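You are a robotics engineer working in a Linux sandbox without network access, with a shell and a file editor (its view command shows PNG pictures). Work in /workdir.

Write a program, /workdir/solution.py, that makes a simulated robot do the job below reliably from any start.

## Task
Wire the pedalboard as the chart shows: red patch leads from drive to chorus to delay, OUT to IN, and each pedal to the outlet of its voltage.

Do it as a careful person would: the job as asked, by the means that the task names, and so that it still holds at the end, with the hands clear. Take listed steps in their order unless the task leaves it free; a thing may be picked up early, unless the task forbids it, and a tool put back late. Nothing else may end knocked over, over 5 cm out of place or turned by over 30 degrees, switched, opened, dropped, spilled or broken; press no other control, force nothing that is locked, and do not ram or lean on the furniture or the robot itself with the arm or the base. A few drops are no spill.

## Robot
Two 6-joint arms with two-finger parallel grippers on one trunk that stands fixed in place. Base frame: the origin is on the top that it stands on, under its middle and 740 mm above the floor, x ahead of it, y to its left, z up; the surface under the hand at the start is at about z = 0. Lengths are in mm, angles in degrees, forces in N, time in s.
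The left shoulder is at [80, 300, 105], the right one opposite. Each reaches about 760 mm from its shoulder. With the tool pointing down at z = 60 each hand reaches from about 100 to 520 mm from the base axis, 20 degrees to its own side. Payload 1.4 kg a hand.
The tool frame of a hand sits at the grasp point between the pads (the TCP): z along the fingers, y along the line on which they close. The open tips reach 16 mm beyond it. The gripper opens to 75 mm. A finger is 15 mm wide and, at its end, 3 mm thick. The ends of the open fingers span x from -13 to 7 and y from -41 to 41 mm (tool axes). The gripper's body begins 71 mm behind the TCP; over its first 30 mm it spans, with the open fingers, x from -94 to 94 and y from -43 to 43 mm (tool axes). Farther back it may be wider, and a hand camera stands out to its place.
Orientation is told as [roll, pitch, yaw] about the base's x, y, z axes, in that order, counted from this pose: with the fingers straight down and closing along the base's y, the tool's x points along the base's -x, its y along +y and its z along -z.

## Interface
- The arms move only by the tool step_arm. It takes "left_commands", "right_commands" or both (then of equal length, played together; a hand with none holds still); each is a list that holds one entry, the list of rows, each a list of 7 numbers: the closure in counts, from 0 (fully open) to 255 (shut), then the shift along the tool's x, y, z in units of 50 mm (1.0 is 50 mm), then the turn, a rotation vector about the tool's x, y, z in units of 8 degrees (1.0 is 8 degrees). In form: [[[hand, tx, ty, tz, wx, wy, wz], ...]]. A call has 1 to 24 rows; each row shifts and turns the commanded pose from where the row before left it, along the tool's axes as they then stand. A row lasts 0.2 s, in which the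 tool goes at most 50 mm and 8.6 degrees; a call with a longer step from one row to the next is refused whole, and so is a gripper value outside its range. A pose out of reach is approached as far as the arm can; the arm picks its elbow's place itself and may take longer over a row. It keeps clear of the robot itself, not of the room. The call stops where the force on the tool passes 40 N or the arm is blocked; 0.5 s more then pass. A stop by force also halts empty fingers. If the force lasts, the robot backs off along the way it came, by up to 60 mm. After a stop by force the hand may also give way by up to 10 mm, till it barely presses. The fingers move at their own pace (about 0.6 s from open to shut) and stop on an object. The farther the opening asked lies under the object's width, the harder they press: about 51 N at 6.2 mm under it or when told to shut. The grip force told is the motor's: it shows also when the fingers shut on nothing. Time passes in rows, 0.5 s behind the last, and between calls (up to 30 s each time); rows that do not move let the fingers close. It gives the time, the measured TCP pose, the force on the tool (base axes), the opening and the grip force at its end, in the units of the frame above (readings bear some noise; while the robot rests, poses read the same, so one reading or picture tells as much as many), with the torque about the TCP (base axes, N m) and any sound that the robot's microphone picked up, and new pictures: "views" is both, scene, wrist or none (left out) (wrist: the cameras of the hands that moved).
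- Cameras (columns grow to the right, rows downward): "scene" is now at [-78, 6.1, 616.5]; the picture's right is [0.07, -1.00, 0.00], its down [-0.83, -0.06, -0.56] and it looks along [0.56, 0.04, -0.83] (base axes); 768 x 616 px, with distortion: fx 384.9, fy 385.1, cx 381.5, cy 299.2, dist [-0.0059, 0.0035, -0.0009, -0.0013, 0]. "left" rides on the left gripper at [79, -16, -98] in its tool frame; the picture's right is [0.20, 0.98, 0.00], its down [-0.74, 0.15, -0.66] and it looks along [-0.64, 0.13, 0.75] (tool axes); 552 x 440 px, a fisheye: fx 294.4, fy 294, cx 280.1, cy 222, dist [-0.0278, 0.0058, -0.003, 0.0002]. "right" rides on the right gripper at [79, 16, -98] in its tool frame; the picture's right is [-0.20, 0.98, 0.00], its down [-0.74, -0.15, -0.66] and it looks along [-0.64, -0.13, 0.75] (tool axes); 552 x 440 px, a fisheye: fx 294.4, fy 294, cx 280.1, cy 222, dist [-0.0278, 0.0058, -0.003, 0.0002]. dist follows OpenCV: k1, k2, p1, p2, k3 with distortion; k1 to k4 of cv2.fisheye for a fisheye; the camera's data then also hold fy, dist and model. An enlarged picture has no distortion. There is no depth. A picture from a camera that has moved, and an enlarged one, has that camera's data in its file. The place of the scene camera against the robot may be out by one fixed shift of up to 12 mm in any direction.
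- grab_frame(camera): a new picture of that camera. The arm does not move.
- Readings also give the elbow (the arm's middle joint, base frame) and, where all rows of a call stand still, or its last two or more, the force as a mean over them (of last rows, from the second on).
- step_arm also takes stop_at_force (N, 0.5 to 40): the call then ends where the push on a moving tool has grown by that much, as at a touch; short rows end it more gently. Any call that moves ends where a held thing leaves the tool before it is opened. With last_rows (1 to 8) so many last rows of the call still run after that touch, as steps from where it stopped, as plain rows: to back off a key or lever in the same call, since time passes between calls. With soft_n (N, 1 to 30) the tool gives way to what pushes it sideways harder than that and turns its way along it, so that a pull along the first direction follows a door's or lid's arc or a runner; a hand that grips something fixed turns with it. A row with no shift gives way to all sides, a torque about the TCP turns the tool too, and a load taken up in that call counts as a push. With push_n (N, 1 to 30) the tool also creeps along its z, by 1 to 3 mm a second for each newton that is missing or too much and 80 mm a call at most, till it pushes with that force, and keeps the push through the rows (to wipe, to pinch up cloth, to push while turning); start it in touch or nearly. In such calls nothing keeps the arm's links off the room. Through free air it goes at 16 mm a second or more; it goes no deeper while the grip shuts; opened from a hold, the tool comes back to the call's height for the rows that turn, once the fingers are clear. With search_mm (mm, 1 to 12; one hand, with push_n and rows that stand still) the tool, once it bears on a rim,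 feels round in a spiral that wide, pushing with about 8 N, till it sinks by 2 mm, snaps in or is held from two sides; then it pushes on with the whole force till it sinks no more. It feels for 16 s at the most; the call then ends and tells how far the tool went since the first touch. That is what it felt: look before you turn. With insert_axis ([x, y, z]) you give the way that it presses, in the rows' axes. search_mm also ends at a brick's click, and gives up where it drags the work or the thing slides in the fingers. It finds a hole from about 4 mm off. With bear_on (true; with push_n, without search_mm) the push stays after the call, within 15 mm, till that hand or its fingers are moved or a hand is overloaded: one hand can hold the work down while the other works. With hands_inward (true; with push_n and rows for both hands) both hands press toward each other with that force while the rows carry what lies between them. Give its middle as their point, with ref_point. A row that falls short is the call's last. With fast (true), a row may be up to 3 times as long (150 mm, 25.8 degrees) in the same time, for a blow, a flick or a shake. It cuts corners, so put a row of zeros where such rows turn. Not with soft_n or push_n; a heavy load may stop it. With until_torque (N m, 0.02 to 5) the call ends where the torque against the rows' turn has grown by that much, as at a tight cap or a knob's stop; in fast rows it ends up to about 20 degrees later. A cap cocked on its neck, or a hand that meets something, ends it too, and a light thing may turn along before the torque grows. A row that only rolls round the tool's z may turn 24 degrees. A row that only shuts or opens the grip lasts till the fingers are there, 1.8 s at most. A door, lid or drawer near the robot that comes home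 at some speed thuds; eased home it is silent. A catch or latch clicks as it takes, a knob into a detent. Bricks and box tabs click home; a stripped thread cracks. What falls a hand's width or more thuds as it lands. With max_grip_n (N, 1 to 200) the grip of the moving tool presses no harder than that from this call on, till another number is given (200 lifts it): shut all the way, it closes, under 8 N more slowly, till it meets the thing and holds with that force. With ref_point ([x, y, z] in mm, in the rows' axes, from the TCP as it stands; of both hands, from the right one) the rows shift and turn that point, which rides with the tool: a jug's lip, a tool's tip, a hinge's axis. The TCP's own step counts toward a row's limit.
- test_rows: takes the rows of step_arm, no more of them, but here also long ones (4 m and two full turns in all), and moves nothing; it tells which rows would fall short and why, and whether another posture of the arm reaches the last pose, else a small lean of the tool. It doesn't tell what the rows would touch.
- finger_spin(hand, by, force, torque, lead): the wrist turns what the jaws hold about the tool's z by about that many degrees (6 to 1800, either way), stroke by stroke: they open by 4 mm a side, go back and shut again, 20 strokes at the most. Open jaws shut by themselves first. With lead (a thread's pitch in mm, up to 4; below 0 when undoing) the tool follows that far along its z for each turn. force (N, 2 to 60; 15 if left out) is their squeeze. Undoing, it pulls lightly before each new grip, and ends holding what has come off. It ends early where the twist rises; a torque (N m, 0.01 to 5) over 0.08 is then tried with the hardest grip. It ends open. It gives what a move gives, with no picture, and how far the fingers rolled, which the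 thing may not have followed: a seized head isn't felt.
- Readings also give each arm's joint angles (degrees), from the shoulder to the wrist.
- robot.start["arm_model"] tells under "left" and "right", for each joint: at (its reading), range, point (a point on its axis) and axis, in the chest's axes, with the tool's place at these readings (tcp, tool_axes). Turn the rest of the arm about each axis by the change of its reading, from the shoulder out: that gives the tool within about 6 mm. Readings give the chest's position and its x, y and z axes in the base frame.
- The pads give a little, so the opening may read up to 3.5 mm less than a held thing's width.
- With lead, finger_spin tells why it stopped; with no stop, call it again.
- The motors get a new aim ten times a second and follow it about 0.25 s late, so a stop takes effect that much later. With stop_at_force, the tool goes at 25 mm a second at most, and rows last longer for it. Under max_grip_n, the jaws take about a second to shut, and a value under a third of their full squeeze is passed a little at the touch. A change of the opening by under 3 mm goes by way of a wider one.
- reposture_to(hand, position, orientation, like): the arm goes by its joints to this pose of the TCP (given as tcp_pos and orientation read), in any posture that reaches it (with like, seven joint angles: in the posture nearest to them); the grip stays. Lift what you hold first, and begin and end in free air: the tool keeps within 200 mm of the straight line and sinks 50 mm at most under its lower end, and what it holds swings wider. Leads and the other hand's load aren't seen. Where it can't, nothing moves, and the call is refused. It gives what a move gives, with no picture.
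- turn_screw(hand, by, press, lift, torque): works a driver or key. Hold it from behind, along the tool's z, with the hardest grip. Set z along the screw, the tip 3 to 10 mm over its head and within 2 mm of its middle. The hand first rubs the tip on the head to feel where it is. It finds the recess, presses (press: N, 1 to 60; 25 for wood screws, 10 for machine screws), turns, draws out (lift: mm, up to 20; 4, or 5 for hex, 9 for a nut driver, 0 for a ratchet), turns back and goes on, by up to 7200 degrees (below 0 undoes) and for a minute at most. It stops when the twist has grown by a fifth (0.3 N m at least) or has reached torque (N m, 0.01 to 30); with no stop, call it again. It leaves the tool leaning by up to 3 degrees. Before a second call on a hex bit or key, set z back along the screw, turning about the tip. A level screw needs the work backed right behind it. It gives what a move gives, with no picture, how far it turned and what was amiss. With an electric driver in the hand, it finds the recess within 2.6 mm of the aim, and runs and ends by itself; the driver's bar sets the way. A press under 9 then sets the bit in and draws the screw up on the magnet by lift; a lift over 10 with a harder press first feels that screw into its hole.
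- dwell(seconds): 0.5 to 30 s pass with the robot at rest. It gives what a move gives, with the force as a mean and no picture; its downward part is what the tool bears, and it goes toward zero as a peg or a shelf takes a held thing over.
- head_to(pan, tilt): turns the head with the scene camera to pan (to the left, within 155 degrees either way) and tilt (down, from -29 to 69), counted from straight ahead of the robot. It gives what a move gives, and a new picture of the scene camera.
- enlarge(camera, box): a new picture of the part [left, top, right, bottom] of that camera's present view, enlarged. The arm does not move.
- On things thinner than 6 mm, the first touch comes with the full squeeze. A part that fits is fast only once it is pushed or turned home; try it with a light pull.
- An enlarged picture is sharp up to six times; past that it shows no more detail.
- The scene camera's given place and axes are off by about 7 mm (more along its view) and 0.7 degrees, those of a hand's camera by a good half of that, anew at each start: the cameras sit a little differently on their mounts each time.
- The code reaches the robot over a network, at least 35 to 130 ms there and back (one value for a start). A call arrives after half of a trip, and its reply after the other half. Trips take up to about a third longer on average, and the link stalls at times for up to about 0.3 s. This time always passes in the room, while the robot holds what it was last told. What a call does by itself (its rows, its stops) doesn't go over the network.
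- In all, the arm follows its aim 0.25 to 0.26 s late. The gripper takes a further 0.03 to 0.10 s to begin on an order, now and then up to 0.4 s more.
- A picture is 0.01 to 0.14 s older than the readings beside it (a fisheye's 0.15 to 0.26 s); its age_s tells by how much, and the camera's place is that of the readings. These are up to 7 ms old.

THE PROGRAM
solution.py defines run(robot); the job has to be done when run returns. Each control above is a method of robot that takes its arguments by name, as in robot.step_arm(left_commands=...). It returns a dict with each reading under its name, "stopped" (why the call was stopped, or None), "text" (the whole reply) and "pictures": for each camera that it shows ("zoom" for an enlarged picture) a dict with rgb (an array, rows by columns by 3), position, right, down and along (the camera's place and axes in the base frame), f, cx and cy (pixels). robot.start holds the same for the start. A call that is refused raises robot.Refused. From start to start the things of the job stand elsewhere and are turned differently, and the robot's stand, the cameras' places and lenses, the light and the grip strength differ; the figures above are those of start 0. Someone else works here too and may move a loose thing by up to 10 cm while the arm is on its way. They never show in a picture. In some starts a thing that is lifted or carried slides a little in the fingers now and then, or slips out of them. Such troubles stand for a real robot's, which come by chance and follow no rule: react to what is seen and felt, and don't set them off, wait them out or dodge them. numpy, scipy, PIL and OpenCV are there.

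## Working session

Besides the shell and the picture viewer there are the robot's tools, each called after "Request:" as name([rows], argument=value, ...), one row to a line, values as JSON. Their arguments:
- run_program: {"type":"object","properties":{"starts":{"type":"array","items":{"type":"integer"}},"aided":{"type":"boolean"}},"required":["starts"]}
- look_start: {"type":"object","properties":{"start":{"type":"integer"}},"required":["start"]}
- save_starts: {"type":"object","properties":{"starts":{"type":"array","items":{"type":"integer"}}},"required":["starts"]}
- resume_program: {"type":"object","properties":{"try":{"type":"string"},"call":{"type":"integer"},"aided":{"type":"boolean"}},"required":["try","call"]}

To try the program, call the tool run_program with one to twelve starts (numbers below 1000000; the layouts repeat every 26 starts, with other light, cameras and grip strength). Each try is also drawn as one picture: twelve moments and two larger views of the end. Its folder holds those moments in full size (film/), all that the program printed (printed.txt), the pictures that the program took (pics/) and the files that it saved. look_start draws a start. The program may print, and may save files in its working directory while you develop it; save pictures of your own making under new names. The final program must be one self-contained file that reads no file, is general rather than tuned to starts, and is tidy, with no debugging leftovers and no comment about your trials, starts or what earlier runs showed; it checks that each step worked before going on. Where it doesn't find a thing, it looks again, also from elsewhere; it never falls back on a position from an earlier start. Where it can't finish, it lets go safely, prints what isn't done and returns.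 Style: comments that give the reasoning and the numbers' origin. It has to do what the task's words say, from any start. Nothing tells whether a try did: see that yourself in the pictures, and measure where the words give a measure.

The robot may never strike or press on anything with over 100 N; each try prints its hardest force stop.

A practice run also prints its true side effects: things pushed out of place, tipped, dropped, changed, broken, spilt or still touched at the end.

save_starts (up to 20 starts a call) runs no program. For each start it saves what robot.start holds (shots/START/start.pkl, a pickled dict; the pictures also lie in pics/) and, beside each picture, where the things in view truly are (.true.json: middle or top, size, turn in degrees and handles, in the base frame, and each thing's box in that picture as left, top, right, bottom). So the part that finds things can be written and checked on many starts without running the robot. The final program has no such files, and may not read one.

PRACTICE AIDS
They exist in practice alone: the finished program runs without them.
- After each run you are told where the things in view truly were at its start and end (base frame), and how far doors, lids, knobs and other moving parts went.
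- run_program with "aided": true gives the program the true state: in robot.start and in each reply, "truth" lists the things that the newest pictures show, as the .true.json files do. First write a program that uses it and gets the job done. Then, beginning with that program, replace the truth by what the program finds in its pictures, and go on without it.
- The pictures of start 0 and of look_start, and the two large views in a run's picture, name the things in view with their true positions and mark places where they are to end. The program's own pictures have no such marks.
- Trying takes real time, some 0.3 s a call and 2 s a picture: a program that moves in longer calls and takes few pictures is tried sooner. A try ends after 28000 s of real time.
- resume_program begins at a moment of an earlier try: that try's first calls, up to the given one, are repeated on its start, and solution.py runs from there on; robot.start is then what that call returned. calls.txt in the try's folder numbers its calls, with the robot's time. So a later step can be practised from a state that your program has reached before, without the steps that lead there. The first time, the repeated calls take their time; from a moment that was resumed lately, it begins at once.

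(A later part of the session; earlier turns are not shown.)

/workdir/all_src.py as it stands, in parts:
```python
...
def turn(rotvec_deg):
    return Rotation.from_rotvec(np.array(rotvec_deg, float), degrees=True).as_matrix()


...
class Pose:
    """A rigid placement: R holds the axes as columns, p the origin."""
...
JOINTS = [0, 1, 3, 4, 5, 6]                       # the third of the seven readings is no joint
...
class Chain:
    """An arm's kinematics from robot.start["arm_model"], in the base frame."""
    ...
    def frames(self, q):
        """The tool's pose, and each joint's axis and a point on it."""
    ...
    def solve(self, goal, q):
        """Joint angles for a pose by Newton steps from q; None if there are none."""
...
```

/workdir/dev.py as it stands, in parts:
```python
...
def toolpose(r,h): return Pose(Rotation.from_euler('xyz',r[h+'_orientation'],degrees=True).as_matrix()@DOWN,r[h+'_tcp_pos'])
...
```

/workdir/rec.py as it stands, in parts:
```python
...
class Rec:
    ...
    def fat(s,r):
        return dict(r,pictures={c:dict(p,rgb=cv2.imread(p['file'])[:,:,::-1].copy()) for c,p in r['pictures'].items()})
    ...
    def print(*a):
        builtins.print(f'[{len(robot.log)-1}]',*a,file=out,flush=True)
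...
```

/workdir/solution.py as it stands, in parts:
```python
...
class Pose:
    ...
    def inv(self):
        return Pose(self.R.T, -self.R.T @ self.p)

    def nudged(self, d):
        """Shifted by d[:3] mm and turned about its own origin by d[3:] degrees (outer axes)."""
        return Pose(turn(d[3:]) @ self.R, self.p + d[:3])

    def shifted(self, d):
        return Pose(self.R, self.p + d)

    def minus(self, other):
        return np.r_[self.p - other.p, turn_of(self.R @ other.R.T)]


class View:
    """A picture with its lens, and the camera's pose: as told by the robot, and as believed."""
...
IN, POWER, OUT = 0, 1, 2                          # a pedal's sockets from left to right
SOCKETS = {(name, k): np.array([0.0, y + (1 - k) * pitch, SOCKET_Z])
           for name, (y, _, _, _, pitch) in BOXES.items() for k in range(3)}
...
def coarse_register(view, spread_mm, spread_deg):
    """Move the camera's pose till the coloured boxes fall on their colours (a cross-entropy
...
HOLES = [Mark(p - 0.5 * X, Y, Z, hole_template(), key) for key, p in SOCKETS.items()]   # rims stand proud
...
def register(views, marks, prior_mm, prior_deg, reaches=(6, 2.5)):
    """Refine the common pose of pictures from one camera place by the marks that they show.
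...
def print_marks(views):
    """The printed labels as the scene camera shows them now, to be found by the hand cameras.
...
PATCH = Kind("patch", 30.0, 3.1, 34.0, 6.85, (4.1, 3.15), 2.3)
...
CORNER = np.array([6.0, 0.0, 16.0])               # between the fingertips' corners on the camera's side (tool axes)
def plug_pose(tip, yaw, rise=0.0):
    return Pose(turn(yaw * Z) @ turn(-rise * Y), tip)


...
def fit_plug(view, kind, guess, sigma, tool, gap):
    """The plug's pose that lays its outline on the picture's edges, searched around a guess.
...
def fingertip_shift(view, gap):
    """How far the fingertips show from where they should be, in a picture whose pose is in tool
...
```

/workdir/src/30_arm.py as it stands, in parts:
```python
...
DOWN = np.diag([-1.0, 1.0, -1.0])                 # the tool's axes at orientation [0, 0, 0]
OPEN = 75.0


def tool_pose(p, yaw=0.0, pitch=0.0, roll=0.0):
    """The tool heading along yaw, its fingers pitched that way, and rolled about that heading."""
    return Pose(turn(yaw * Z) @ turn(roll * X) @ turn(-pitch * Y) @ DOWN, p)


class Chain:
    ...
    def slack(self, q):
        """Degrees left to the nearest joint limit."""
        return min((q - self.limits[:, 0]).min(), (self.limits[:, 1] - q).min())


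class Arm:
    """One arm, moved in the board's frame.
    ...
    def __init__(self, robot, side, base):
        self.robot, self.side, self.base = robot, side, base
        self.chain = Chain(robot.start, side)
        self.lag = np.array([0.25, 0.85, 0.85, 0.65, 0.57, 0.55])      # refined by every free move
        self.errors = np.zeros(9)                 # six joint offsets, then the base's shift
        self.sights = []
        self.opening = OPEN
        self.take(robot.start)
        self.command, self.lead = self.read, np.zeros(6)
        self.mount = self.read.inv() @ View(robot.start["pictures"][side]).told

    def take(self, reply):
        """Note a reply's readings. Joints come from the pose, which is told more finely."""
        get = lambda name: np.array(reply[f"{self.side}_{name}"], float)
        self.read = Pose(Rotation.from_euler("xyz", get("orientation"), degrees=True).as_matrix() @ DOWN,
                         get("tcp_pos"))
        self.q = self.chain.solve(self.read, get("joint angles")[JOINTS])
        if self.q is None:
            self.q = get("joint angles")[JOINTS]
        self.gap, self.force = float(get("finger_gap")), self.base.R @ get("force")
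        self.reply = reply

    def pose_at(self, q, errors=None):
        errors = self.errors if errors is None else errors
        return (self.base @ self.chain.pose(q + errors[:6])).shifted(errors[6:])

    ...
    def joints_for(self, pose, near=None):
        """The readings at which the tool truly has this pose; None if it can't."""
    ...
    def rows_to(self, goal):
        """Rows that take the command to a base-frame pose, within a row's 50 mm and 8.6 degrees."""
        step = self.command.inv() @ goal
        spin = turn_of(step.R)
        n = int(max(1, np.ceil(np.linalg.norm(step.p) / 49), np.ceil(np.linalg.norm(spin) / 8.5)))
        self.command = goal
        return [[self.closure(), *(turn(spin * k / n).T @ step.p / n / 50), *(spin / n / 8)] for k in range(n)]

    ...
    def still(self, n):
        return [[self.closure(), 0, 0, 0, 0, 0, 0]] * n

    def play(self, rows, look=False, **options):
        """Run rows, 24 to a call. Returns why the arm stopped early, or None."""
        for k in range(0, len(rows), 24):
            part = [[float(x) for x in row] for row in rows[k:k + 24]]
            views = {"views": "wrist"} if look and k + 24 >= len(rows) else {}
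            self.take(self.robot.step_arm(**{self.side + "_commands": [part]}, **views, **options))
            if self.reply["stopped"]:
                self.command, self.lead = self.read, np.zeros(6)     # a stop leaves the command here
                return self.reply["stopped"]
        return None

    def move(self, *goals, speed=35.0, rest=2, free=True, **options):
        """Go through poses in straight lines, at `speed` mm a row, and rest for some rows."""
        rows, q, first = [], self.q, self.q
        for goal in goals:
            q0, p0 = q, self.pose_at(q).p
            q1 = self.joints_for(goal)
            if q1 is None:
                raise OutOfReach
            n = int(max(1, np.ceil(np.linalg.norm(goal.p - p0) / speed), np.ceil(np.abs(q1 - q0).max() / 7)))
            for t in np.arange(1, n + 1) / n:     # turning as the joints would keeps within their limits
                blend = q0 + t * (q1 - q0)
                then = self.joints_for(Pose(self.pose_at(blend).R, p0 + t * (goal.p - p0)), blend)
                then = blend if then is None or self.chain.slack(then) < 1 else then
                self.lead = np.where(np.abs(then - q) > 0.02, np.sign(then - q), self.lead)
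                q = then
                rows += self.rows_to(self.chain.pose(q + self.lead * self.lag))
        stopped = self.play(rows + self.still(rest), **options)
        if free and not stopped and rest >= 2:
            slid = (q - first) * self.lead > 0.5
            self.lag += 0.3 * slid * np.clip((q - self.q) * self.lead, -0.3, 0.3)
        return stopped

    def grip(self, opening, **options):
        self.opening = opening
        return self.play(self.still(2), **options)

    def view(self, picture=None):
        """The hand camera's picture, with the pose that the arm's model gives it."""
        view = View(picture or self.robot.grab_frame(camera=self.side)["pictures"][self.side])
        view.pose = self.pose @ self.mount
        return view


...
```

```bash
cd /workdir && cat e0.py; echo ------; cat e.py; echo ------; cat rec.py; echo -----; cat dev.py
```

```text
def zoom(robot,cam,c,w,h=None):
    h=h or w
    return View(robot.enlarge(camera=cam,box=[int(c[0]-w/2),int(c[1]-h/2),int(c[0]+w/2),int(c[1]+h/2)])['pictures']['zoom'])
def setup(robot,B):
    s=View(robot.start['pictures']['scene']); s.pose=B.inv()@s.told
    arms={h:Arm(robot,h,B.inv()) for h in ('left','right')}
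    L=arms['left']
    L.move(tool_pose([-90,330,160]))
    coarse_register(s,10,.7)
    zs=[zoom(robot,'scene',s.pixels(np.array([30,y,45.])),140,112) for y in (125,-115)]
    for z in zs: z.pose=s.pose
    print(len(register(zs,HOLES,10,.5,(8,3)))); s.pose=zs[0].pose
    return s,arms,HOLES+print_marks(zs)
def sight(a,marks,coarse=False):
    v=a.view(a.reply['pictures'].get(a.side)); p=v.pose
    if coarse: coarse_register(v,6,3)
    f=register([v],marks,5,2)
    print('sight',a.side,len(f),v.pose.minus(p))
    if len(f)>7: a.learn(v.pose); print('   errors',a.errors)
    return v
def go(a,*g,**k):
    st=a.move(*g,**k); print('move',a.side,a.pose.minus(g[-1]),a.force,a.lag,st)
def run(robot):
    B=Pose(np.eye(3),[391,83,0])
    s,arms,marks=setup(robot,B); L,R=arms['left'],arms['right']
    go(L,tool_pose([-70,120,90],0,20),rest=4,look=True); sight(L,marks,True)
    go(L,tool_pose([-90,70,90],-40,20),rest=4,look=True); sight(L,marks)
    go(R,tool_pose([-70,-150,90],0,20),rest=4,look=True); sight(R,marks,True)
    go(R,tool_pose([-70,-120,90],50,20),rest=4,look=True); sight(R,marks)
    zoom(robot,'scene',s.pixels(R.pose([0,0,-60])),180,144)
    go(R,tool_pose([-70,-250,120],90,0),rest=3)
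    zoom(robot,'scene',s.pixels(R.pose([0,0,-60])),180,144)
    P=np.array([309-391,154-83+10,7.])
    G=tool_pose(P,-92,20); G=G.shifted(-G.R[:,2]*9)
    L.opening=34
    go(L,G.shifted([0,0,35]),rest=4,look=True); sight(L,marks)
    zoom(robot,'left',(277,180),120)
    go(L,G.shifted([0,0,-2]),speed=8,rest=3,free=False,look=True); sight(L,marks)
    zoom(robot,'left',(277,180),120)
    L.grip(0); L.grip(0); print(L.reply['text'])
    zoom(robot,'left',(277,180),120)
    zoom(robot,'scene',s.pixels(L.pose([0,0,-30])),128,102)
    go(L,G.shifted([0,0,60]),speed=15,rest=3)
    zoom(robot,'left',(277,180),120)
    zoom(robot,'scene',s.pixels(L.pose([0,0,-30])),128,102)
    T=tool_pose(SOCKETS['drive',OUT]-[47+15,0,0],0,20); T=T.shifted(-T.R[:,2]*9)
    go(L,T.shifted([-20,0,30]),T.shifted([-20,0,0]),T,speed=20,rest=4,look=True); sight(L,marks)
    zoom(robot,'left',(277,200),120)
    zoom(robot,'scene',s.pixels(L.pose([0,0,-30])),128,102)
    print(L.reply['text'])
------
def zoom(robot,cam,c,w,h=None):
    h=h or w
    return View(robot.enlarge(camera=cam,box=[int(c[0]-w/2),int(c[1]-h/2),int(c[0]+w/2),int(c[1]+h/2)])['pictures']['zoom'])
def setup(robot,B):
    s=View(robot.start['pictures']['scene']); s.pose=B.inv()@s.told
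    arms={h:Arm(robot,h,B.inv()) for h in ('left','right')}
    L=arms['left']
    L.move(tool_pose([-90,330,160]))
    coarse_register(s,10,.7)
    zs=[zoom(robot,'scene',s.pixels(np.array([30,y,45.])),140,112) for y in (125,-115)]
    for z in zs: z.pose=s.pose
    print(len(register(zs,HOLES,10,.5,(8,3)))); s.pose=zs[0].pose
    return s,arms,HOLES+print_marks(zs)
def sight(a,marks,coarse=False):
    v=a.view(a.reply['pictures'].get(a.side)); p=v.pose
    if coarse: coarse_register(v,6,3)
    f=register([v],marks,5,2)
    print('sight',a.side,len(f),v.pose.minus(p))
    if len(f)>7: a.learn(v.pose); print('   errors',a.errors)
    return v
def go(a,*g,**k):
    st=a.move(*g,**k); print('move',a.side,a.pose.minus(g[-1]),a.force,a.lag,st)
def run(robot):
    B=Pose(np.eye(3),[391,83,0])
    s,arms,marks=setup(robot,B); L,R=arms['left'],arms['right']
    go(L,tool_pose([-70,120,90],0,20),rest=4,look=True); sight(L,marks,True)
    go(L,tool_pose([-90,70,90],-40,20),rest=4,look=True); sight(L,marks)
    go(R,tool_pose([-70,-150,90],0,20),rest=4,look=True); sight(R,marks,True)
    go(R,tool_pose([-70,-120,90],50,20),rest=4,look=True); sight(R,marks)
    zoom(robot,'scene',s.pixels(R.pose([0,0,-60])),180,144)
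    go(R,tool_pose([-70,-250,120],90,0),rest=3)
    zoom(robot,'scene',s.pixels(R.pose([0,0,-60])),180,144)
    P=np.array([309-391,154-83+10,7.])
    G=tool_pose(P,-92,20); G=G.shifted(-G.R[:,2]*9)
    L.opening=34
    go(L,G.shifted([0,0,35]),rest=4,look=True); sight(L,marks)
    zoom(robot,'left',(277,180),120)
    go(L,G.shifted([0,0,-2]),speed=8,rest=3,free=False,look=True); sight(L,marks)
    zoom(robot,'left',(277,180),120)
    L.grip(0); L.grip(0); print(L.reply['text'])
    zoom(robot,'left',(277,180),120)
    zoom(robot,'scene',s.pixels(L.pose([0,0,-30])),128,102)
    go(L,G.shifted([0,0,60]),speed=15,rest=3)
    zoom(robot,'left',(277,180),120)
    zoom(robot,'scene',s.pixels(L.pose([0,0,-30])),128,102)
    T=tool_pose(SOCKETS['drive',OUT]-[47+15,0,0],0,20); T=T.shifted(-T.R[:,2]*9)
    go(L,T.shifted([-20,0,30]),T.shifted([-20,0,0]),T,speed=20,rest=4,look=True); sight(L,marks)
    zoom(robot,'left',(277,200),120)
    zoom(robot,'scene',s.pixels(L.pose([0,0,-30])),128,102)
    print(L.reply['text'])
    log=robot.log
    r=log[22][2]; M=Pose(Rotation.from_euler('xyz',r['left_orientation'],degrees=True).as_matrix()@DOWN,r['left_tcp_pos']).inv()@View(robot.fat(r)['pictures']['left']).told
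    zs=[View(robot.fat(r)['pictures']['zoom']) for n,k,r in log if n=='enlarge' and k['camera']=='left']
    zs[0].pose=M; L.mount=M.shifted(-fingertip_shift(zs[0],34.1))
    T=tool_pose([0,0,0],0,20); T=T.shifted(-T(CORNER)); held=T.inv()@plug_pose([47,0,6],0)
    zs[-1].pose=L.mount; held,st=fit_plug(zs[-1],PATCH,held,[4,.7,2,5,1],Pose(),12.7)
    S=SOCKETS['drive',OUT]
    def see(tag=''):
        v=L.view(L.reply['pictures']['left']); f=register([v],marks,5,2)
        seen=v.pose@L.mount.inv()@held; res=seen.minus(L.pose@held)
        extra=[l for l in L.reply['text'].split('\n') if not l.startswith(('right','chest','head','left_','left j'))]
        print(tag,len(f),'tip',seen.minus(Pose(p=S)),'res',res,'F',L.force,L.gap,extra)
        return res
    def to(d,res,**k):
        L.move(Pose(p=S+d).nudged(-res)@held.inv(),**{**dict(speed=4,rest=3,look=True),**k})
    res=see()
    for off in ([0,0],[0,1.5],[0,-1.5],[1.5,0],[0,3],[-3,0],[0,0]):
        to(np.r_[-14,off],res,look=False,rest=0)
        to(np.r_[-4,off],res); res=see(f'pre {off}')
        to(np.r_[7,off],res,free=False); see('   in')
    for x in (15,23,30,34,38,42,46):
        to([x,0,0],res,free=False); see(f'push {x}')
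    zoom(robot,'left',(277,200),120)
    to([30,0,0],res,free=False); see(f'relax')
    to([27,0,0],res,free=False); see(f'pull')
    L.opening=22; L.play(L.still(4),look=True); see('open')
    zoom(robot,'left',(277,200),120)
    L.move(L.pose.shifted([-10,0,50]),speed=15,look=True)
    zoom(robot,'left',(277,150),160)
RESUME=('005',24)
------
import pickle, glob as _glob, os as _os
def _loadlog(run):
    d=_glob.glob(f'/workdir/runs/{run}_*')[0]
    log=pickle.load(open(d+'/log.pkl','rb'))
    fs={}
    for f in sorted(_glob.glob(d+'/pics/*.png'),key=lambda f:int(_os.path.basename(f).split('_')[0])):
        fs.setdefault(f[:-4].split('_')[-1],[]).append(f)
    for n,k,r in log[::-1]:
        for c,p in r.get('pictures',{}).items():
            if 'file' not in p: p['file']=fs[c].pop()
    return log
class Rec:
    def __init__(s,robot,resume=None):
        s.robot=robot; s.Refused=robot.Refused; s.old=[]
        if resume:
            s.old=_loadlog(resume[0])[:resume[1]+1]; s.start=s.fat(s.old.pop(0)[2])
        else: s.start=robot.start
        s.log=[('start',{},s.slim(s.start))]
    def fat(s,r):
        return dict(r,pictures={c:dict(p,rgb=cv2.imread(p['file'])[:,:,::-1].copy()) for c,p in r['pictures'].items()})
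    def slim(s,r):
        return {k:({c:{a:b for a,b in p.items() if a!='rgb'} for c,p in v.items()} if k=='pictures' else v) for k,v in r.items()}
    def __getattr__(s,n):
        def f(**k):
            if s.old:
                n0,k,r=s.old.pop(0); assert n0==n,(n0,n,len(s.log)); r=s.fat(r)
            else: r=getattr(s.robot,n)(**k)
            s.log.append((n,k,s.slim(r))); return r
        return f
    def save(s): pickle.dump(s.log,open('log.pkl','wb'))
_run=run
def run(robot):
    global print
    import builtins
    np.set_printoptions(precision=2,suppress=True,linewidth=200)
    robot=Rec(robot,globals().get('RESUME'))
    out=open('out.txt','w')
    def print(*a):
        builtins.print(f'[{len(robot.log)-1}]',*a,file=out,flush=True)
    try: _run(robot)
    finally: robot.save()
-----
import glob, pickle, json, sys, os
_src=''.join(open(f).read() for f in sorted(glob.glob('/workdir/src/*.py')))
open('/workdir/all_src.py','w').write(_src)
exec(compile(_src,'/workdir/all_src.py','exec'))
np.set_printoptions(precision=2,suppress=True,linewidth=220)
def loadpic(f):
    f=f[:-4] if f.endswith('.png') else f
    p=json.load(open(f+'.json')); p['rgb']=cv2.imread(f+'.png')[:,:,::-1].copy(); return p
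_r=open('/workdir/rec.py').read();exec(_r[:_r.index('class Rec')]);loadlog=_loadlog
def V(p):
    if 'rgb' not in p: p=dict(p,rgb=cv2.imread(p['file'])[:,:,::-1].copy())
    return View(p)
def save(im,name='a'):
    cv2.imwrite(f'/workdir/v/{name}.png',np.nan_to_num(im).clip(0,255).astype(np.uint8)[...,::-1] if im.ndim==3 else np.nan_to_num(im).clip(0,255).astype(np.uint8))
def tile(ims,cols):
    h=max(i.shape[0] for i in ims);w=max(i.shape[1] for i in ims)
    out=np.zeros((h*((len(ims)+cols-1)//cols),w*min(cols,len(ims)),3),np.float32)
    for k,i in enumerate(ims):
        if i.ndim==2:i=np.dstack([i]*3)
        out[k//cols*h:k//cols*h+i.shape[0],k%cols*w:k%cols*w+i.shape[1]]=np.nan_to_num(i)
    return out
def toolpose(r,h): return Pose(Rotation.from_euler('xyz',r[h+'_orientation'],degrees=True).as_matrix()@DOWN,r[h+'_tcp_pos'])
def draw_plug(v,kind,pose,tool=None,gap=0,col=(0,255,0),im=None):
    im=v.rgb.copy() if im is None else im
    pts,_,_=outline(kind,pose.inv()(v.pose.p))
    hid=behind_fingers((tool.inv()@pose)(pts),tool.inv()(v.pose.p),gap) if tool is not None else np.zeros(len(pts),bool)
    for p,hh in zip(v.pixels(pose(pts)),hid): cv2.circle(im,tuple(int(round(x)) for x in p),1,(0,0,255) if hh else col,-1)
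    return im
```

```bash
cd /workdir && cat runs/007_start0/out.txt | cut -c1-260; ls runs/007_start0 runs/007_start0/film; cat runs/007_start0/calls.txt | head -40 | cut -c1-200
```

```text
[3] 12
[4] move left [-0.8  -0.6  -1.9   0.28  0.3   0.  ] [-0.3  0.5  2.8] [0.11 0.9  0.77 0.57 0.53 0.46] None
[4] sight left 14 [-1.67  3.79 -1.2  -1.35 -0.16 -0.41]
[4]    errors [-0.1  -0.08  0.23 -0.78 -1.23 -0.13 -2.26  5.07 -0.78]
[5] move left [-0.33  2.59 -2.07  0.28  0.31  0.44] [-3.9  3.7 -2.1] [0.2  0.88 0.86 0.57 0.56 0.47] None
[5] sight left 16 [ 2.03  1.7  -0.19  0.34 -0.01  0.37]
[5]    errors [-0.46 -0.39  0.48 -0.62 -1.16 -0.4  -0.55  3.58 -1.03]
[6] move right [-1.3   0.6  -0.7  -0.1   0.5   0.37] [3.9 3.1 2.2] [0.23 0.93 0.91 0.74 0.66 0.62] None
[6] sight right 16 [ 3.55  1.55 -3.08  0.08 -0.16  2.3 ]
[6]    errors [ 0.24  0.4   0.05 -1.07 -0.44 -2.02  3.    2.44 -0.66]
[7] move right [-0.85 -0.99 -1.95 -0.34  0.14 -0.05] [4.4 4.1 1.2] [0.21 0.93 0.91 0.73 0.71 0.63] None
[7] sight right 14 [-2.28  0.34  0.18 -0.15  0.05 -0.14]
[7]    errors [ 0.55  0.41  0.03 -0.96 -0.27 -1.58  3.31  1.24 -0.6 ]
[9] move right [-1.45 -0.27 -0.35 -0.27  0.35  0.02] [-1.2  1.2 -3.2] [0.25 0.96 0.91 0.64 0.7  0.66] None
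[11] move left [-0.82 -0.43 -1.26  0.24  0.33 -0.14] [ 0.  -1.   1.5] [0.26 0.79 0.89 0.53 0.58 0.48] None
[11] sight left 9 [ 3.21 -0.27  0.15  0.13 -0.33  0.09]
[11]    errors [-0.59 -0.45  0.28 -0.42 -1.1  -0.61 -0.22  2.78 -2.  ]
[13] move left [-3.13  0.96  2.42  0.48  0.83 -0.22] [-0.3 -1.2  9. ] [0.26 0.79 0.89 0.53 0.58 0.48] None
[13] sight left 5 [ 3.54  0.24 -0.2  -0.03  0.13 -0.27]
[16] t: 26.4
left_tcp_pos: [308.0, 165.1, 16.3]
left_orientation: [-0.5, -18.7, -91.8]
left_force: [0.5, -0.6, 7.4]
left_mean force: [0.34, -1.28, 6.74]
left_torque: [0.09, 0.0, 0.01]
left_finger_gap: 12.7
left_finger_force: 50.9
left_joint angles: [26.3, 4.5, 0.0, 124.3, 43.7, 72.8, -64.5]
left_elbow: [94.6, 285.2, 369.2]
right_tcp_pos: [314.4, -173.7, 124.0]
right_orientation: [0.4, 0.7, 87.9]
right_force: [-0.4, 1.5, -2.9]
right_mean force: [-0.61, 0.73, -2.56]
right_torque: [0.1, 0.0, -0.03]
right_finger_gap: 75.0
right_finger_force: 0.0
right_joint angles: [33.8, 8.3, 0.0, 96.0, 76.4, 90.3, -54.1]
right_elbow: [106.9, -266.2, 365.7]
left joints allow a turn about the tool's z of: [50.0, -200.0]
chest position: [0.2, -0.2, 105.1]
chest axes: [[1.0, 0.0, 0.0001], [0.0, 1.0, 0.0], [-0.0001, 0.0, 1.0]]
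head pan, tilt: [4.2, 56.1]
[19] move left [ 0.23  0.08 -1.42  0.07  0.27  0.07] [ 1.1 -0.4 -3.5] [0.26 0.88 0.88 0.55 0.58 0.48] None
[22] move left [-1.1   0.22 -1.84  0.18  0.59 -0.23] [-5.8 -0.3 -1. ] [0.26 0.88 0.88 0.61 0.58 0.48] None
[22] sight left 12 [-1.13 -1.37  0.22 -0.24  0.05 -0.22]
[22]    errors [-0.7  -0.83  0.68 -0.42 -1.21 -0.74  0.81  1.34 -1.75]
[24] t: 33.3
left_tcp_pos: [324.5, 237.5, 43.8]
left_orientation: [1.2, -19.1, -0.3]
left_force: [-5.8, -0.3, -1.0]
left_mean force: [-5.27, -0.2, -1.49]
left_torque: [0.09, 0.0, 0.05]
left_finger_gap: 12.7
left_finger_force: 51.0
left_joint angles: [14.7, -4.6, 0.0, 127.5, 38.9, 95.9, 13.7]
left_elbow: [57.5, 301.1, 368.1]
right_tcp_pos: [314.8, -173.5, 124.7]
right_orientation: [0.3, 0.6, 87.9]
right_force: [-0.7, 0.0, -2.3]
right_mean force: [-0.75, 0.41, -2.25]
right_torque: [0.08, -0.01, -0.05]
right_finger_gap: 75.0
right_finger_force: 0.0
right_joint angles: [33.8, 8.2, 0.0, 95.9, 76.4, 90.3, -54.1]
right_elbow: [106.9, -266.2, 365.7]
left joints allow a turn about the tool's z of: [140.0, -110.0]
chest position: [0.2, -0.2, 105.1]
chest axes: [[1.0, 0.0, 0.0], [0.0, 1.0, 0.0], [0.0, 0.0, 1.0]]
head pan, tilt: [4.2, 56.1]
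[24]  12 tip [-18.52  -3.35  -5.84  -0.1    0.86  -0.56] res [ 1.31 -2.58 -0.41 -0.23 -0.06 -0.19] F [-5.8 -0.3 -1. ] 12.7 ['t: 33.3']
[26] pre [0, 0] 11 tip [-7.2  -1.16 -2.87  0.06  0.68 -0.05] res [ 0.99 -2.58 -0.54 -0.34 -0.04 -0.17] F [-5.9 -0.2 -2.4] 12.3 ['t: 40.0']
[27]    in 9 tip [-0.48 -0.41 -5.1   0.23  1.9  -0.26] res [ 0.82 -2.81 -0.71 -0.37  0.09 -0.24] F [-8.  -0.1 -2.4] 12.3 ['t: 42.1']
[29] pre [0, 1.5] 10 tip [-4.51 -0.23  0.45 -0.01  0.26 -0.06] res [ 1.09 -2.41 -0.57 -0.33 -0.06 -0.25] F [-6.   0.1 -1.3] 12.3 ['t: 45.5']
[30]    in 9 tip [ 1.72  0.05 -0.51  0.15  1.09 -0.2 ] res [ 0.97 -2.72 -0.58 -0.35 -0.02 -0.26] F [-7.3  0.  -0.1] 12.3 ['t: 47.5']
[32] pre [0, -1.5] 10 tip [-5.1  -0.3  -2.47  0.08  0.37 -0.27] res [ 1.   -3.26 -0.78 -0.52  0.06 -0.27] F [-5.4  0.9 -2.2] 12.3 ['t: 51.0']
[33]    in 10 tip [-0.43 -0.1  -6.13  0.27  1.63 -0.36] res [ 1.   -3.02 -0.77 -0.33  0.13 -0.25] F [-6.9 -0.3 -1.1] 12.3 ['t: 53.1']
[35] pre [1.5, 0] 10 tip [-4.31  1.96 -1.02  0.14  0.27  0.2 ] res [ 1.01 -3.01 -0.73 -0.46 -0.05 -0.3 ] F [-5.2 -0.1 -1.6] 12.3 ['t: 56.4']
[36]    in 9 tip [ 0.24  1.11 -1.96 -0.04  1.54 -0.19] res [ 0.98 -2.73 -0.62 -0.35  0.04 -0.18] F [-8.2 -0.2 -0.6] 12.3 ['t: 58.4']
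[38] pre [0, 3] 10 tip [-4.93  0.14  1.54  0.26  0.33  0.02] res [ 1.   -2.49 -0.38 -0.34 -0.09 -0.18] F [-5.8 -0.8 -2. ] 12.3 ['t: 61.6']
[39]    in 11 tip [ 5.26  0.27  0.59  0.38  0.63 -0.06] res [ 0.99 -2.74 -0.8  -0.32  0.12 -0.19] F [-7.1 -0.5 -2.9] 12.3 ['t: 63.6']
[41] pre [-3, 0] 11 tip [-5.06 -3.73 -1.2  -0.07  0.16 -0.12] res [ 1.3  -2.84 -0.47 -0.39  0.03 -0.22] F [-5.2  0.3 -1.8] 12.3 ['t: 66.9']
[42]    in 11 tip [-0.4  -3.28 -4.54  0.05  1.43 -0.55] res [ 0.83 -2.86 -0.7  -0.36 -0.07 -0.17] F [-6.5 -0.6 -2.7] 12.3 ['t: 69.0']
[44] pre [0, 0] 10 tip [-4.01 -0.2  -0.69 -0.11 -0.01 -0.26] res [ 0.83 -3.06 -0.56 -0.53 -0.02 -0.29] F [-4.5  0.1 -1.4] 12.3 ['t: 72.3']
[45]    in 9 tip [ 0.71  0.11 -1.52  0.25  1.18 -0.14] res [ 0.89 -3.39 -0.49 -0.54 -0.03 -0.3 ] F [-7.  -0.2 -0.8] 12.3 ['t: 74.3']
[46] push 15 10 tip [ 0.94  0.14 -1.69  0.03  2.61 -0.33] res [ 0.69 -2.93 -0.56 -0.47  0.12 -0.27] F [-8.6  0.5  2.3] 12.3 ['t: 76.4']
[47] push 23 10 tip [ 1.02  0.19 -1.78  0.51  4.17 -0.67] res [ 0.44 -3.51 -0.67 -0.47  0.18 -0.26] F [-11.4  -0.6   3.1] 12.3 ['t: 78.9']
[48] push 30 11 tip [ 1.12  0.24 -1.97  0.68  5.48 -0.73] res [ 0.4  -3.28 -0.66 -0.49  0.09 -0.25] F [-12.9  -0.7   4.6] 12.3 ['t: 81.7']
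[49] push 34 11 tip [ 1.1   0.31 -2.2   0.55  6.21 -0.79] res [ 0.26 -3.31 -0.68 -0.43  0.13 -0.25] F [-12.9  -2.    6.1] 12.3 ['t: 84.6']
[50] push 38 11 tip [ 1.13  0.35 -2.53  0.62  7.07 -0.89] res [ 0.08 -3.54 -0.54 -0.46 -0.   -0.26] F [-13.8   0.1   6.3] 12.3 ['t: 87.8']
[51] push 42 11 tip [ 1.09  0.37 -2.86  0.47  7.97 -0.86] res [-0.03 -3.54 -0.67 -0.51  0.1  -0.29] F [-12.9  -1.3   7.3] 12.3 ['t: 91.1']
[52] push 46 11 tip [ 1.11  0.4  -3.19  0.46  8.55 -0.93] res [-0.03 -3.38 -0.45 -0.43  0.09 -0.22] F [-14.3  -1.3   8. ] 12.3 ['t: 94.6']
[54] relax 10 tip [ -0.33   2.25 -16.17   0.35   7.46  -0.06] res [ 0.73 -3.29 -1.52 -0.48  0.26 -0.37] F [ 1.4 -2.5  1.2] 12.3 ['t: 97.4']
[55] pull 9 tip [ -0.32   2.26 -16.68   0.44   6.91  -0.13] res [ 0.88 -1.74 -1.41 -0.5   0.22  0.02] F [ 2.4 -0.8  0.9] 12.3 ['t: 100.1']
[56] open 9 tip [19.99  0.5  -9.2   0.16  2.01  0.08] res [ 1.14 -1.81 -1.44 -0.43  0.12 -0.  ] F [ 4.6 -0.9 -0.5] 22.9 ['t: 101.9']
runs/007_start0:
calls.txt
film
film.png
log.pkl
out.txt
pics
printed.txt
solution.py

runs/007_start0/film:
00_34s.png
01_40s.png
02_46s.png
03_56s.png
04_62s.png
05_67s.png
06_72s.png
07_79s.png
08_85s.png
09_97s.png
10_104s.png
11_104s.png
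1 2.0 s step_arm
2 2.3 s enlarge
3 2.4 s enlarge
4 6.1 s step_arm
5 9.0 s step_arm
6 12.0 s step_arm
7 15.4 s step_arm
8 15.6 s enlarge
9 18.4 s step_arm
10 18.5 s enlarge
11 21.7 s step_arm
12 21.9 s enlarge
13 24.1 s step_arm
14 24.3 s enlarge
15 25.4 s step_arm
16 26.4 s step_arm
17 26.5 s enlarge
18 26.6 s enlarge
19 28.6 s step_arm
20 28.6 s enlarge
21 28.7 s enlarge
22 33.3 s step_arm
23 33.5 s enlarge
24 33.6 s enlarge
25 38.2 s step_arm
26 40.0 s step_arm
27 42.1 s step_arm
28 43.7 s step_arm
29 45.5 s step_arm
30 47.5 s step_arm
31 49.2 s step_arm
32 51.0 s step_arm
33 53.1 s step_arm
34 54.6 s step_arm
35 56.4 s step_arm
36 58.4 s step_arm
37 59.9 s step_arm
38 61.6 s step_arm
39 63.6 s step_arm
40 65.3 s step_arm
```

View /workdir/start0/pics/000_scene.png

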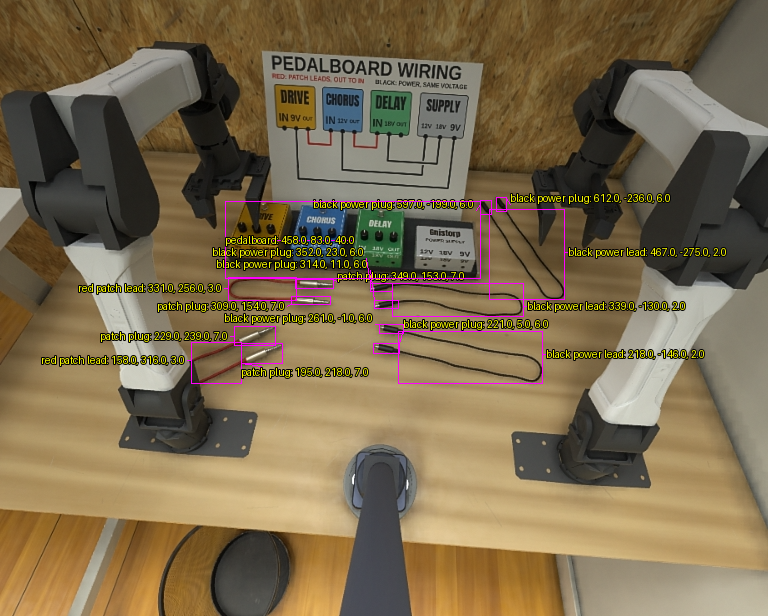

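```bash
cd /workdir && cat > t3.py <<'E'
from dev import *
log=loadlog('007'); st=log[0][2]
for side in ('left','right'):
    ch=Chain(st,side); cmd=toolpose(st,side); rows=[]
    for i,(n,k,r) in enumerate(log):
        if n!='step_arm': continue
        if side+'_commands' in k:
            for row in k[side+'_commands'][0]:
                cmd=cmd@Pose(turn(np.array(row[4:])*8),np.array(row[1:4])*50)
        else: continue
        if side+'_mean force' not in r: continue
        q=ch.solve(toolpose(r,side),np.array(r[side+'_joint angles'])[JOINTS]); qc=ch.solve(cmd,q)
        pose,axes,pts=ch.frames(q)
        J=np.vstack([np.cross(axes,pose.p-pts).T/1000,axes.T])
        tau=J.T@np.r_[r[side+'_mean force'],r[side+'_torque']]
        rows.append((i,qc-q,tau)); print(side,i,qc-q,tau)
    D=np.radians([r[1] for r in rows]);T=np.array([r[2] for r in rows])
    for j in range(6):
        A=np.c_[D[:,j],np.ones(len(D))]; c,res,_,_=np.linalg.lstsq(A,T[:,j],rcond=None); print(j,'K',-c[0],'off deg',np.degrees(-c[1]/c[0]),'rms',np.std(A@c-T[:,j]))
print(ch.axes,ch.points,ch.rest,ch.limits,ch.tool.p)
E
python t3.py
```

```text
left 1 [-0.06 -1.03  0.71  0.39  0.66 -0.46] [ 0.2  -0.34 -1.77 -1.32 -0.13 -0.02]
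left 4 [-0.09  0.6   0.7  -0.57  0.36  0.3 ] [-0.14 -0.56 -0.82 -0.16  0.11 -0.07]
left 5 [ 0.46  0.83 -1.12 -0.56 -0.63 -0.51] [-0.33  0.75  2.17  1.42  0.25  0.03]
left 11 [-0.4   0.55  0.93  0.44 -0.64 -0.52] [ 0.27 -0.69 -0.77 -0.17 -0.14  0.01]
left 13 [-0.4   0.86  1.48 -2.18 -0.65 -0.4 ] [ 0.22 -2.04 -1.85 -0.1  -0.07  0.  ]
left 15 [-0.25  0.87  1.33 -1.28 -0.56 -0.38] [ 0.21 -1.58 -1.55 -0.09 -0.15  0.05]
left 16 [-0.25  0.87  1.33 -1.28 -0.56 -0.38] [ 0.26 -1.8  -1.89 -0.26 -0.16 -0.  ]
left 19 [-0.19 -1.13 -0.86  0.58 -0.53  0.47] [ 0.09  0.79  0.74 -0.06  0.04 -0.06]
left 22 [-0.28  0.45 -0.84 -0.75 -0.55 -0.27] [ 0.33  0.71  2.07  1.29 -0.15  0.03]
left 26 [-0.65  0.65 -1.07 -0.89 -0.71 -0.79] [ 0.26  0.77  2.17  1.39 -0.2   0.04]
left 27 [-0.58  0.48 -1.17 -1.83 -0.46 -0.67] [ 0.42  0.78  2.65  1.7  -0.24  0.06]
left 29 [-0.41  0.62 -0.9  -0.72 -0.53 -0.68] [ 0.33  0.78  2.24  1.43 -0.21  0.02]
left 30 [-0.43  0.83 -1.1  -1.56 -0.49 -0.52] [ 0.23  0.47  2.42  1.72 -0.11  0.04]
left 32 [-0.37  0.69 -0.96 -0.8   0.47 -0.32] [ 0.23  0.79  2.18  1.39 -0.19  0.01]
left 33 [-0.5   0.67 -1.43 -1.58 -0.26 -0.4 ] [ 0.32  0.87  2.81  1.77 -0.18  0.03]
left 35 [-0.38  0.38 -0.72 -0.87  0.5  -0.77] [ 0.17  0.79  2.24  1.42 -0.18  0.05]
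left 36 [-0.41  0.74 -0.95 -2.   -0.07 -0.51] [ 0.46  0.28  2.02  1.45 -0.24  0.07]
left 38 [-0.49  0.36 -0.9  -0.69 -0.64 -0.61] [ 0.33  0.74  2.08  1.33 -0.19  0.03]
left 39 [-0.52  0.39 -1.04 -0.77 -0.85 -0.59] [ 0.29  0.96  2.47  1.49 -0.18  0.04]
left 41 [-0.5   0.73 -1.29  0.81 -0.56 -0.63] [ 0.14  0.68  2.05  1.23 -0.08  0.01]
left 42 [-0.42  0.51 -1.36 -1.59 -0.09 -0.19] [ 0.48  0.93  2.81  1.75 -0.25  0.02]
left 44 [-0.34  0.44 -0.94 -0.5   0.65 -0.38] [ 0.24  0.74  1.97  1.25 -0.23  0.02]
left 45 [-0.55  0.78 -1.13 -0.67  0.59 -0.58] [ 0.44  0.48  2.22  1.53 -0.3   0.02]
left 46 [-0.55  1.34 -1.29 -3.48  0.01 -0.56] [ 0.33 -0.13  2.33  2.   -0.18  0.05]
left 47 [-0.77  1.62 -1.14 -5.46  1.06 -0.38] [ 0.8  -0.64  2.25  2.27 -0.37  0.03]
left 48 [-0.99  1.78 -0.99 -7.19  1.09 -0.57] [ 0.81 -1.08  2.29  2.62 -0.34  0.02]
left 49 [-0.9   2.01 -1.13 -7.92  1.44 -0.5 ] [ 0.89 -1.26  2.27  2.72 -0.43  0.02]
left 50 [-0.9   1.88 -0.88 -9.03  1.54 -0.45] [ 0.9  -1.49  2.17  2.83 -0.43  0.06]
left 51 [-0.88  1.99 -0.88 -9.91  1.76 -0.56] [ 0.97 -1.42  2.33  2.97 -0.46 -0.03]
left 52 [ -0.9    2.26  -1.21 -10.42   1.97  -0.49] [ 1.12 -1.69  2.24  3.08 -0.58  0.07]
left 54 [-0.36 -1.37  0.36 -6.31  1.7   0.17] [ 0.57 -0.55 -0.95 -0.34 -0.32 -0.01]
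left 55 [ 0.17 -1.64  0.37 -5.56  1.56 -0.65] [ 0.13 -0.32 -1.05 -0.6  -0.17  0.08]
left 56 [ 0.2  -1.2   0.31 -1.17  0.89 -0.64] [-0.07 -0.24 -1.26 -0.9   0.    0.07]
left 58 [ 0.27 -1.19 -0.66  0.51  0.58  0.2 ] [-0.27  0.9   0.82 -0.03  0.08 -0.08]
0 K 49.17963767138147 off deg -0.0011587358732084397 rms 0.15331460483634654
1 K 21.86240880865607 off deg 0.3453839212287234 rms 0.8872636139924602
2 K 101.20460311711345 off deg 0.15873345751993437 rms 0.4434919598933438
3 K 11.726504806173077 off deg 2.966418218627244 rms 0.9622347420853348
4 K 6.245600422949341 off deg -1.4925417793125269 rms 0.13511418424480875
5 K 5.4800238697842385 off deg -0.20337386645831365 rms 0.025439242602281264
right 6 [ 0.18 -1.11  1.06 -0.98  0.91  0.77] [ 0.23 -0.55 -1.95 -1.35 -0.13  0.09]
right 7 [ 0.17 -1.    0.61 -0.7  -0.82 -0.67] [-0.28 -0.54 -2.1  -1.49  0.15  0.04]
right 9 [-0.34 -1.04 -0.92  0.4   0.68 -0.74] [ 0.22  0.72  0.56 -0.2  -0.37  0.07]
0 K 27.499298644740588 off deg 0.12058441884670074 rms 0.20852515416354478
1 K -162.33245241060322 off deg -1.0061833729611416 rms 0.5787052221110673
2 K 79.38237695694868 off deg -0.5898038449508594 rms 0.327228566617136
3 K -53.534846114441564 off deg 0.6602924443092846 rms 0.16627178703637666
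4 K 13.102057367587353 off deg -0.2366647987360413 rms 0.11970156409806099
5 K -1.5258554657724666 off deg -2.6563042055514523 rms 0.012008529607705274
[[ 0.    0.    1.  ]
 [-0.01  1.    0.  ]
 [-0.01  1.    0.  ]
 [-0.01  1.    0.  ]
 [-1.   -0.01  0.02]
 [-0.02  0.01 -1.  ]] [[  60.2 -300.2   64.2]
 [  80.2 -300.   105.1]
 [ 195.9 -299.1  342.4]
 [ 447.5 -297.   361.2]
 [ 485.4 -296.7  286.4]
 [ 445.2 -296.7  252. ]] [ 0.47 26.   73.47 81.71 89.4   0.76] [[-148.  173.]
 [ -88.  118.]
 [   2.  175.]
 [ -88.   88.]
 [   2.  178.]
 [-118.  118.]] [ 398.5 -295.1  121.9]
```

```bash
cd /workdir
python - <<'E'
s=open('/workdir/src/30_arm.py').read()
a=s.index('    def move(self'); b=s.index('    def grip(self')
s=s[:a]+'''    def give(self, q, force, point):
        """How far (degrees) the soft joints give when the tool pushes with `force` at `point`."""
        pose, axes, points = self.chain.frames(q)
        return np.degrees(np.cross(axes, pose(point) - points) @ (self.base.R.T @ force) / 1000 / STIFFNESS)

    def move(self, *goals, speed=35.0, rest=2, push=None, **options):
        """Go through poses in straight lines, at `speed` mm a row, and rest for some rows.
        push: a force and its point (tool axes) that the tool is to exert at the end."""
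        path = [self.aim]
        for goal in goals:
            q0, p0 = path[-1], self.pose_at(path[-1]).p
            q1 = self.joints_for(goal)
            if q1 is None:
                raise OutOfReach
            n = int(max(1, np.ceil(np.linalg.norm(goal.p - p0) / speed), np.ceil(np.abs(q1 - q0).max() / 7)))
            for t in np.arange(1, n + 1) / n:     # turning as the joints would keeps within their limits
                blend = q0 + t * (q1 - q0)
                q = self.joints_for(Pose(self.pose_at(blend).R, p0 + t * (goal.p - p0)), blend)
                path.append(blend if q is None or self.chain.slack(q) < 1 else q)
        load = np.zeros(6) if push is None else self.give(path[-1], *push)
        path += [path[-1]] * int(np.abs(load - self.load).max() / 2.5 + 2 - len(path))
        rows, first = [], self.q
        for before, q, part in zip(path, path[1:], np.linspace(self.load, load, len(path))[1:]):
            self.lead = np.where(np.abs(q - before) > 0.02, np.sign(q - before), self.lead)
            rows += self.rows_to(self.chain.pose(q + part + self.lead * self.lag + self.bias))
        self.aim, self.load = path[-1], load
        stopped = self.play(rows + self.still(rest), **options)
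        if push is None and not stopped and rest >= 2:
            miss = ((self.aim - first) * self.lead > 0.5) * np.clip(self.aim - self.q, -0.3, 0.3)
            self.lag += 0.15 * miss * self.lead
            self.bias += 0.25 * miss
        return stopped

'''+s[b:]
s=s.replace('''        self.command, self.lead = self.read, np.zeros(6)
        self.mount''','''        self.bias = np.zeros(6)
        self.restart()
        self.mount''')
s=s.replace('''                self.command, self.lead = self.read, np.zeros(6)     # a stop leaves the command here
''','''                self.restart()                    # a stop leaves the command where the arm is
''')
s=s.replace('''    def take(self, reply):''','''    def restart(self):
        self.command, self.aim, self.lead, self.load = self.read, self.q, np.zeros(6), np.zeros(6)

    def take(self, reply):''')
s=s.replace('OPEN = 75.0\n','OPEN = 75.0\nSTIFFNESS = np.array([80, 80, 80, 10, 10, 10.0])  # N m per radian: read torque against the joints\' lag\n')
open('/workdir/src/30_arm.py','w').write(s)
E
cat > ex.py <<'E'
def zoom(robot,cam,c,w,h=None):
    h=h or w
    return View(robot.enlarge(camera=cam,box=[int(c[0]-w/2),int(c[1]-h/2),int(c[0]+w/2),int(c[1]+h/2)])['pictures']['zoom'])
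def extra(r): return [l for l in r['text'].split('\n') if not l.startswith(('right','chest','head','left_','left j'))]
def sync(robot,a):
    "after a replay: rebuild the command from the logged rows"
    st=robot.log[0][2]; cmd=Pose(Rotation.from_euler('xyz',st[a.side+'_orientation'],degrees=True).as_matrix()@DOWN,st[a.side+'_tcp_pos'])
    for n,k,r in robot.log:
        if n=='step_arm' and a.side+'_commands' in k:
            for row in k[a.side+'_commands'][0]: cmd=cmd@Pose(turn(np.array(row[4:])*8),np.array(row[1:4])*50)
    a.take(robot.log[-1][2]); a.restart(); a.command=cmd
def skip(robot):
    while robot.old: getattr(robot,robot.old[0][0])()
E
cat > e.py <<'E'
def run(robot):
    B=Pose(np.eye(3),[391,83,0]); skip(robot); log=robot.log
    pic=lambda i,c: View(robot.fat(log[i][2])['pictures'][c])
    s=pic(0,'scene'); s.pose=B.inv()@s.told; coarse_register(s,10,.7)
    zs=[pic(2,'zoom'),pic(3,'zoom')]
    for z in zs: z.pose=s.pose
    register(zs,HOLES,10,.5,(8,3)); marks=HOLES+print_marks(zs)
    L=Arm(robot,'left',B.inv()); sync(robot,L); L.opening=0
    L.errors=np.array([-0.7,-0.83,0.68,-0.42,-1.21,-0.74,0.81,1.34,-1.75]); L.bias=np.array([0,-.25,-.08,-.1,0,0]); L.lag=np.array([.35,.82,.87,.6,.58,.5])
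    M=L.read.inv()@pic(22,'left').told
    z=pic(12,'zoom'); z.pose=M; L.mount=M.shifted(-fingertip_shift(z,34.1))
    T=tool_pose([0,0,0],0,20); T=T.shifted(-T(CORNER)); held=T.inv()@plug_pose([47,0,6],0)
    def inhand(held,z):
        z.pose=L.mount; h,st=fit_plug(z,PATCH,held,[4,.7,2,5,1],Pose(),12.7); print('inhand',held.R.T@(h.p-held.p),held.R.T@h.minus(held)[3:],st); return h
    held=inhand(held,pic(23,'zoom'))
    S=SOCKETS['drive',OUT]
    def see(tag=''):
        v=L.view(L.reply['pictures'].get('left')); f=register([v],marks,5,2)
        seen=v.pose@L.mount.inv()@held; res=seen.minus(L.pose@held)
        print(tag,len(f),'tip',seen.minus(Pose(p=S)),'res',res[:3],'dq',L.q-L.aim,'F',L.force,L.gap,extra(L.reply))
        return res
    def to(d,res,F=None,**k):
        L.move(Pose(p=S+d).nudged(-res)@held.inv(),**{**dict(speed=4,rest=3,look=True,push=None if F is None else (F*X,held.p)),**k})
    res=see()
    for off in ([0,0],[0,-2],[0,2.5],[2,0],[-3,0],[0,0]):
        to(np.r_[-14,off],res,0,look=False,rest=0)
        to(np.r_[-4,off],res); res=see(f'pre {off}')
        to(np.r_[4,off],res,2); see('   2N')
        to(np.r_[4,off],res,4); see('   4N')
    for x,F in ((12,2),(20,2),(30,2),(30,5),(30,8),(30,12),(30,16),(30,0),(30,-3),(30,0)):
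        to([x,0,0],res,F); see(f'push {x} {F}')
    inhand(held,zoom(robot,'left',(277,200),120))
    L.opening=22; L.play(L.still(4),look=True); see('open')
    zoom(robot,'left',(277,200),120)
    L.move(L.pose.shifted([-10,0,50]),speed=15,look=True)
    zoom(robot,'left',(277,150),160)
RESUME=('005',24)
E
cat src/*.py ex.py e.py rec.py > solution.py
```

```text
(no output)
```

Request:
resume_program(try="runs/005_start0", call=24)

```text
start 0: the program crashed; ended at 34 s after 0 calls; force stops 0; side effects: pb patch b is still touched; picture: runs/008_start0/film.png
truly, at the start (base frame, mm): red patch lead middle [158.0, 316.0, 3.0]; patch plug middle [229.0, 239.0, 7.0], turned -14.0 degrees; patch plug middle [195.0, 218.0, 7.0], turned -22.0 degrees; red patch lead middle [331.0, 256.0, 3.0]; patch plug middle [349.0, 153.0, 7.0], turned -47.0 degrees; patch plug middle [309.0, 154.0, 7.0], turned -55.0 degrees; black power lead middle [218.0, -146.0, 2.0]; black power plug middle [221.0, 5.0, 6.0], turned -1.0 degrees; black power plug middle [261.0, -1.0, 6.0], turned 2.0 degrees; black power lead middle [339.0, -130.0, 2.0]; black power plug middle [314.0, 11.0, 6.0], turned 24.0 degrees; black power plug middle [352.0, 23.0, 6.0], turned 24.0 degrees; black power lead middle [467.0, -275.0, 2.0]; black power plug middle [597.0, -199.0, 6.0], turned -60.0 degrees; black power plug middle [612.0, -236.0, 6.0], turned -56.0 degrees; pedalboard middle [458.0, 83.0, 40.0], turned -90.0 degrees
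truly, at the end (base frame, mm): red patch lead middle [158.0, 316.0, 3.0]; patch plug middle [229.0, 239.0, 7.0], turned -138.0 degrees; patch plug middle [195.0, 218.0, 7.0], turned -22.0 degrees; red patch lead middle [231.0, 252.0, 17.0]; patch plug middle [321.0, 215.0, 7.0], turned -126.0 degrees; patch plug middle [332.0, 236.0, 34.0], turned -99.0 degrees; black power lead middle [218.0, -146.0, 2.0]; black power plug middle [221.0, 5.0, 6.0], turned -1.0 degrees; black power plug middle [261.0, -1.0, 6.0], turned 2.0 degrees; black power lead middle [339.0, -130.0, 2.0]; black power plug middle [314.0, 11.0, 6.0], turned 24.0 degrees; black power plug middle [352.0, 23.0, 6.0], turned 24.0 degrees; black power lead middle [467.0, -275.0, 2.0]; black power plug middle [597.0, -199.0, 6.0], turned -60.0 degrees; black power plug middle [612.0, -236.0, 6.0], turned -56.0 degrees; pedalboard middle [458.0, 83.0, 40.0], turned -90.0 degrees
Traceback (most recent call last):
  File "solution.py", line 685, in run
    try: _run(robot)
         ~~~~^^^^^^^
  File "solution.py", line 616, in run
    L=Arm(robot,'left',B.inv()); sync(robot,L); L.opening=0
                                 ~~~~^^^^^^^^^
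  File "solution.py", line 606, in sync
    a.take(robot.log[-1][2]); a.restart(); a.command=cmd
    ~~~~~~^^^^^^^^^^^^^^^^^^
  File "solution.py", line 341, in take
    self.read = Pose(Rotation.from_euler("xyz", get("orientation"), degrees=True).as_matrix() @ DOWN,
                                                ~~~^^^^^^^^^^^^^^^
  File "solution.py", line 340, in <lambda>
    get = lambda name: np.array(reply[f"{self.side}_{name}"], float)
                                ~~~~~^^^^^^^^^^^^^^^^^^^^^^^
KeyError: 'left_orientation'
```

```bash
cd /workdir && sed -i "s/a.take(robot.log\[-1\]\[2\]);/a.take([r for n,k,r in robot.log if n=='step_arm'][-1]);/" ex.py && sed -i "s/v=L.view(L.reply\['pictures'\].get('left'))/v=L.view(L.reply['pictures'].get('left') if tag else None)/" e.py && cat src/*.py ex.py e.py rec.py > solution.py
```

```text
(no output)
```

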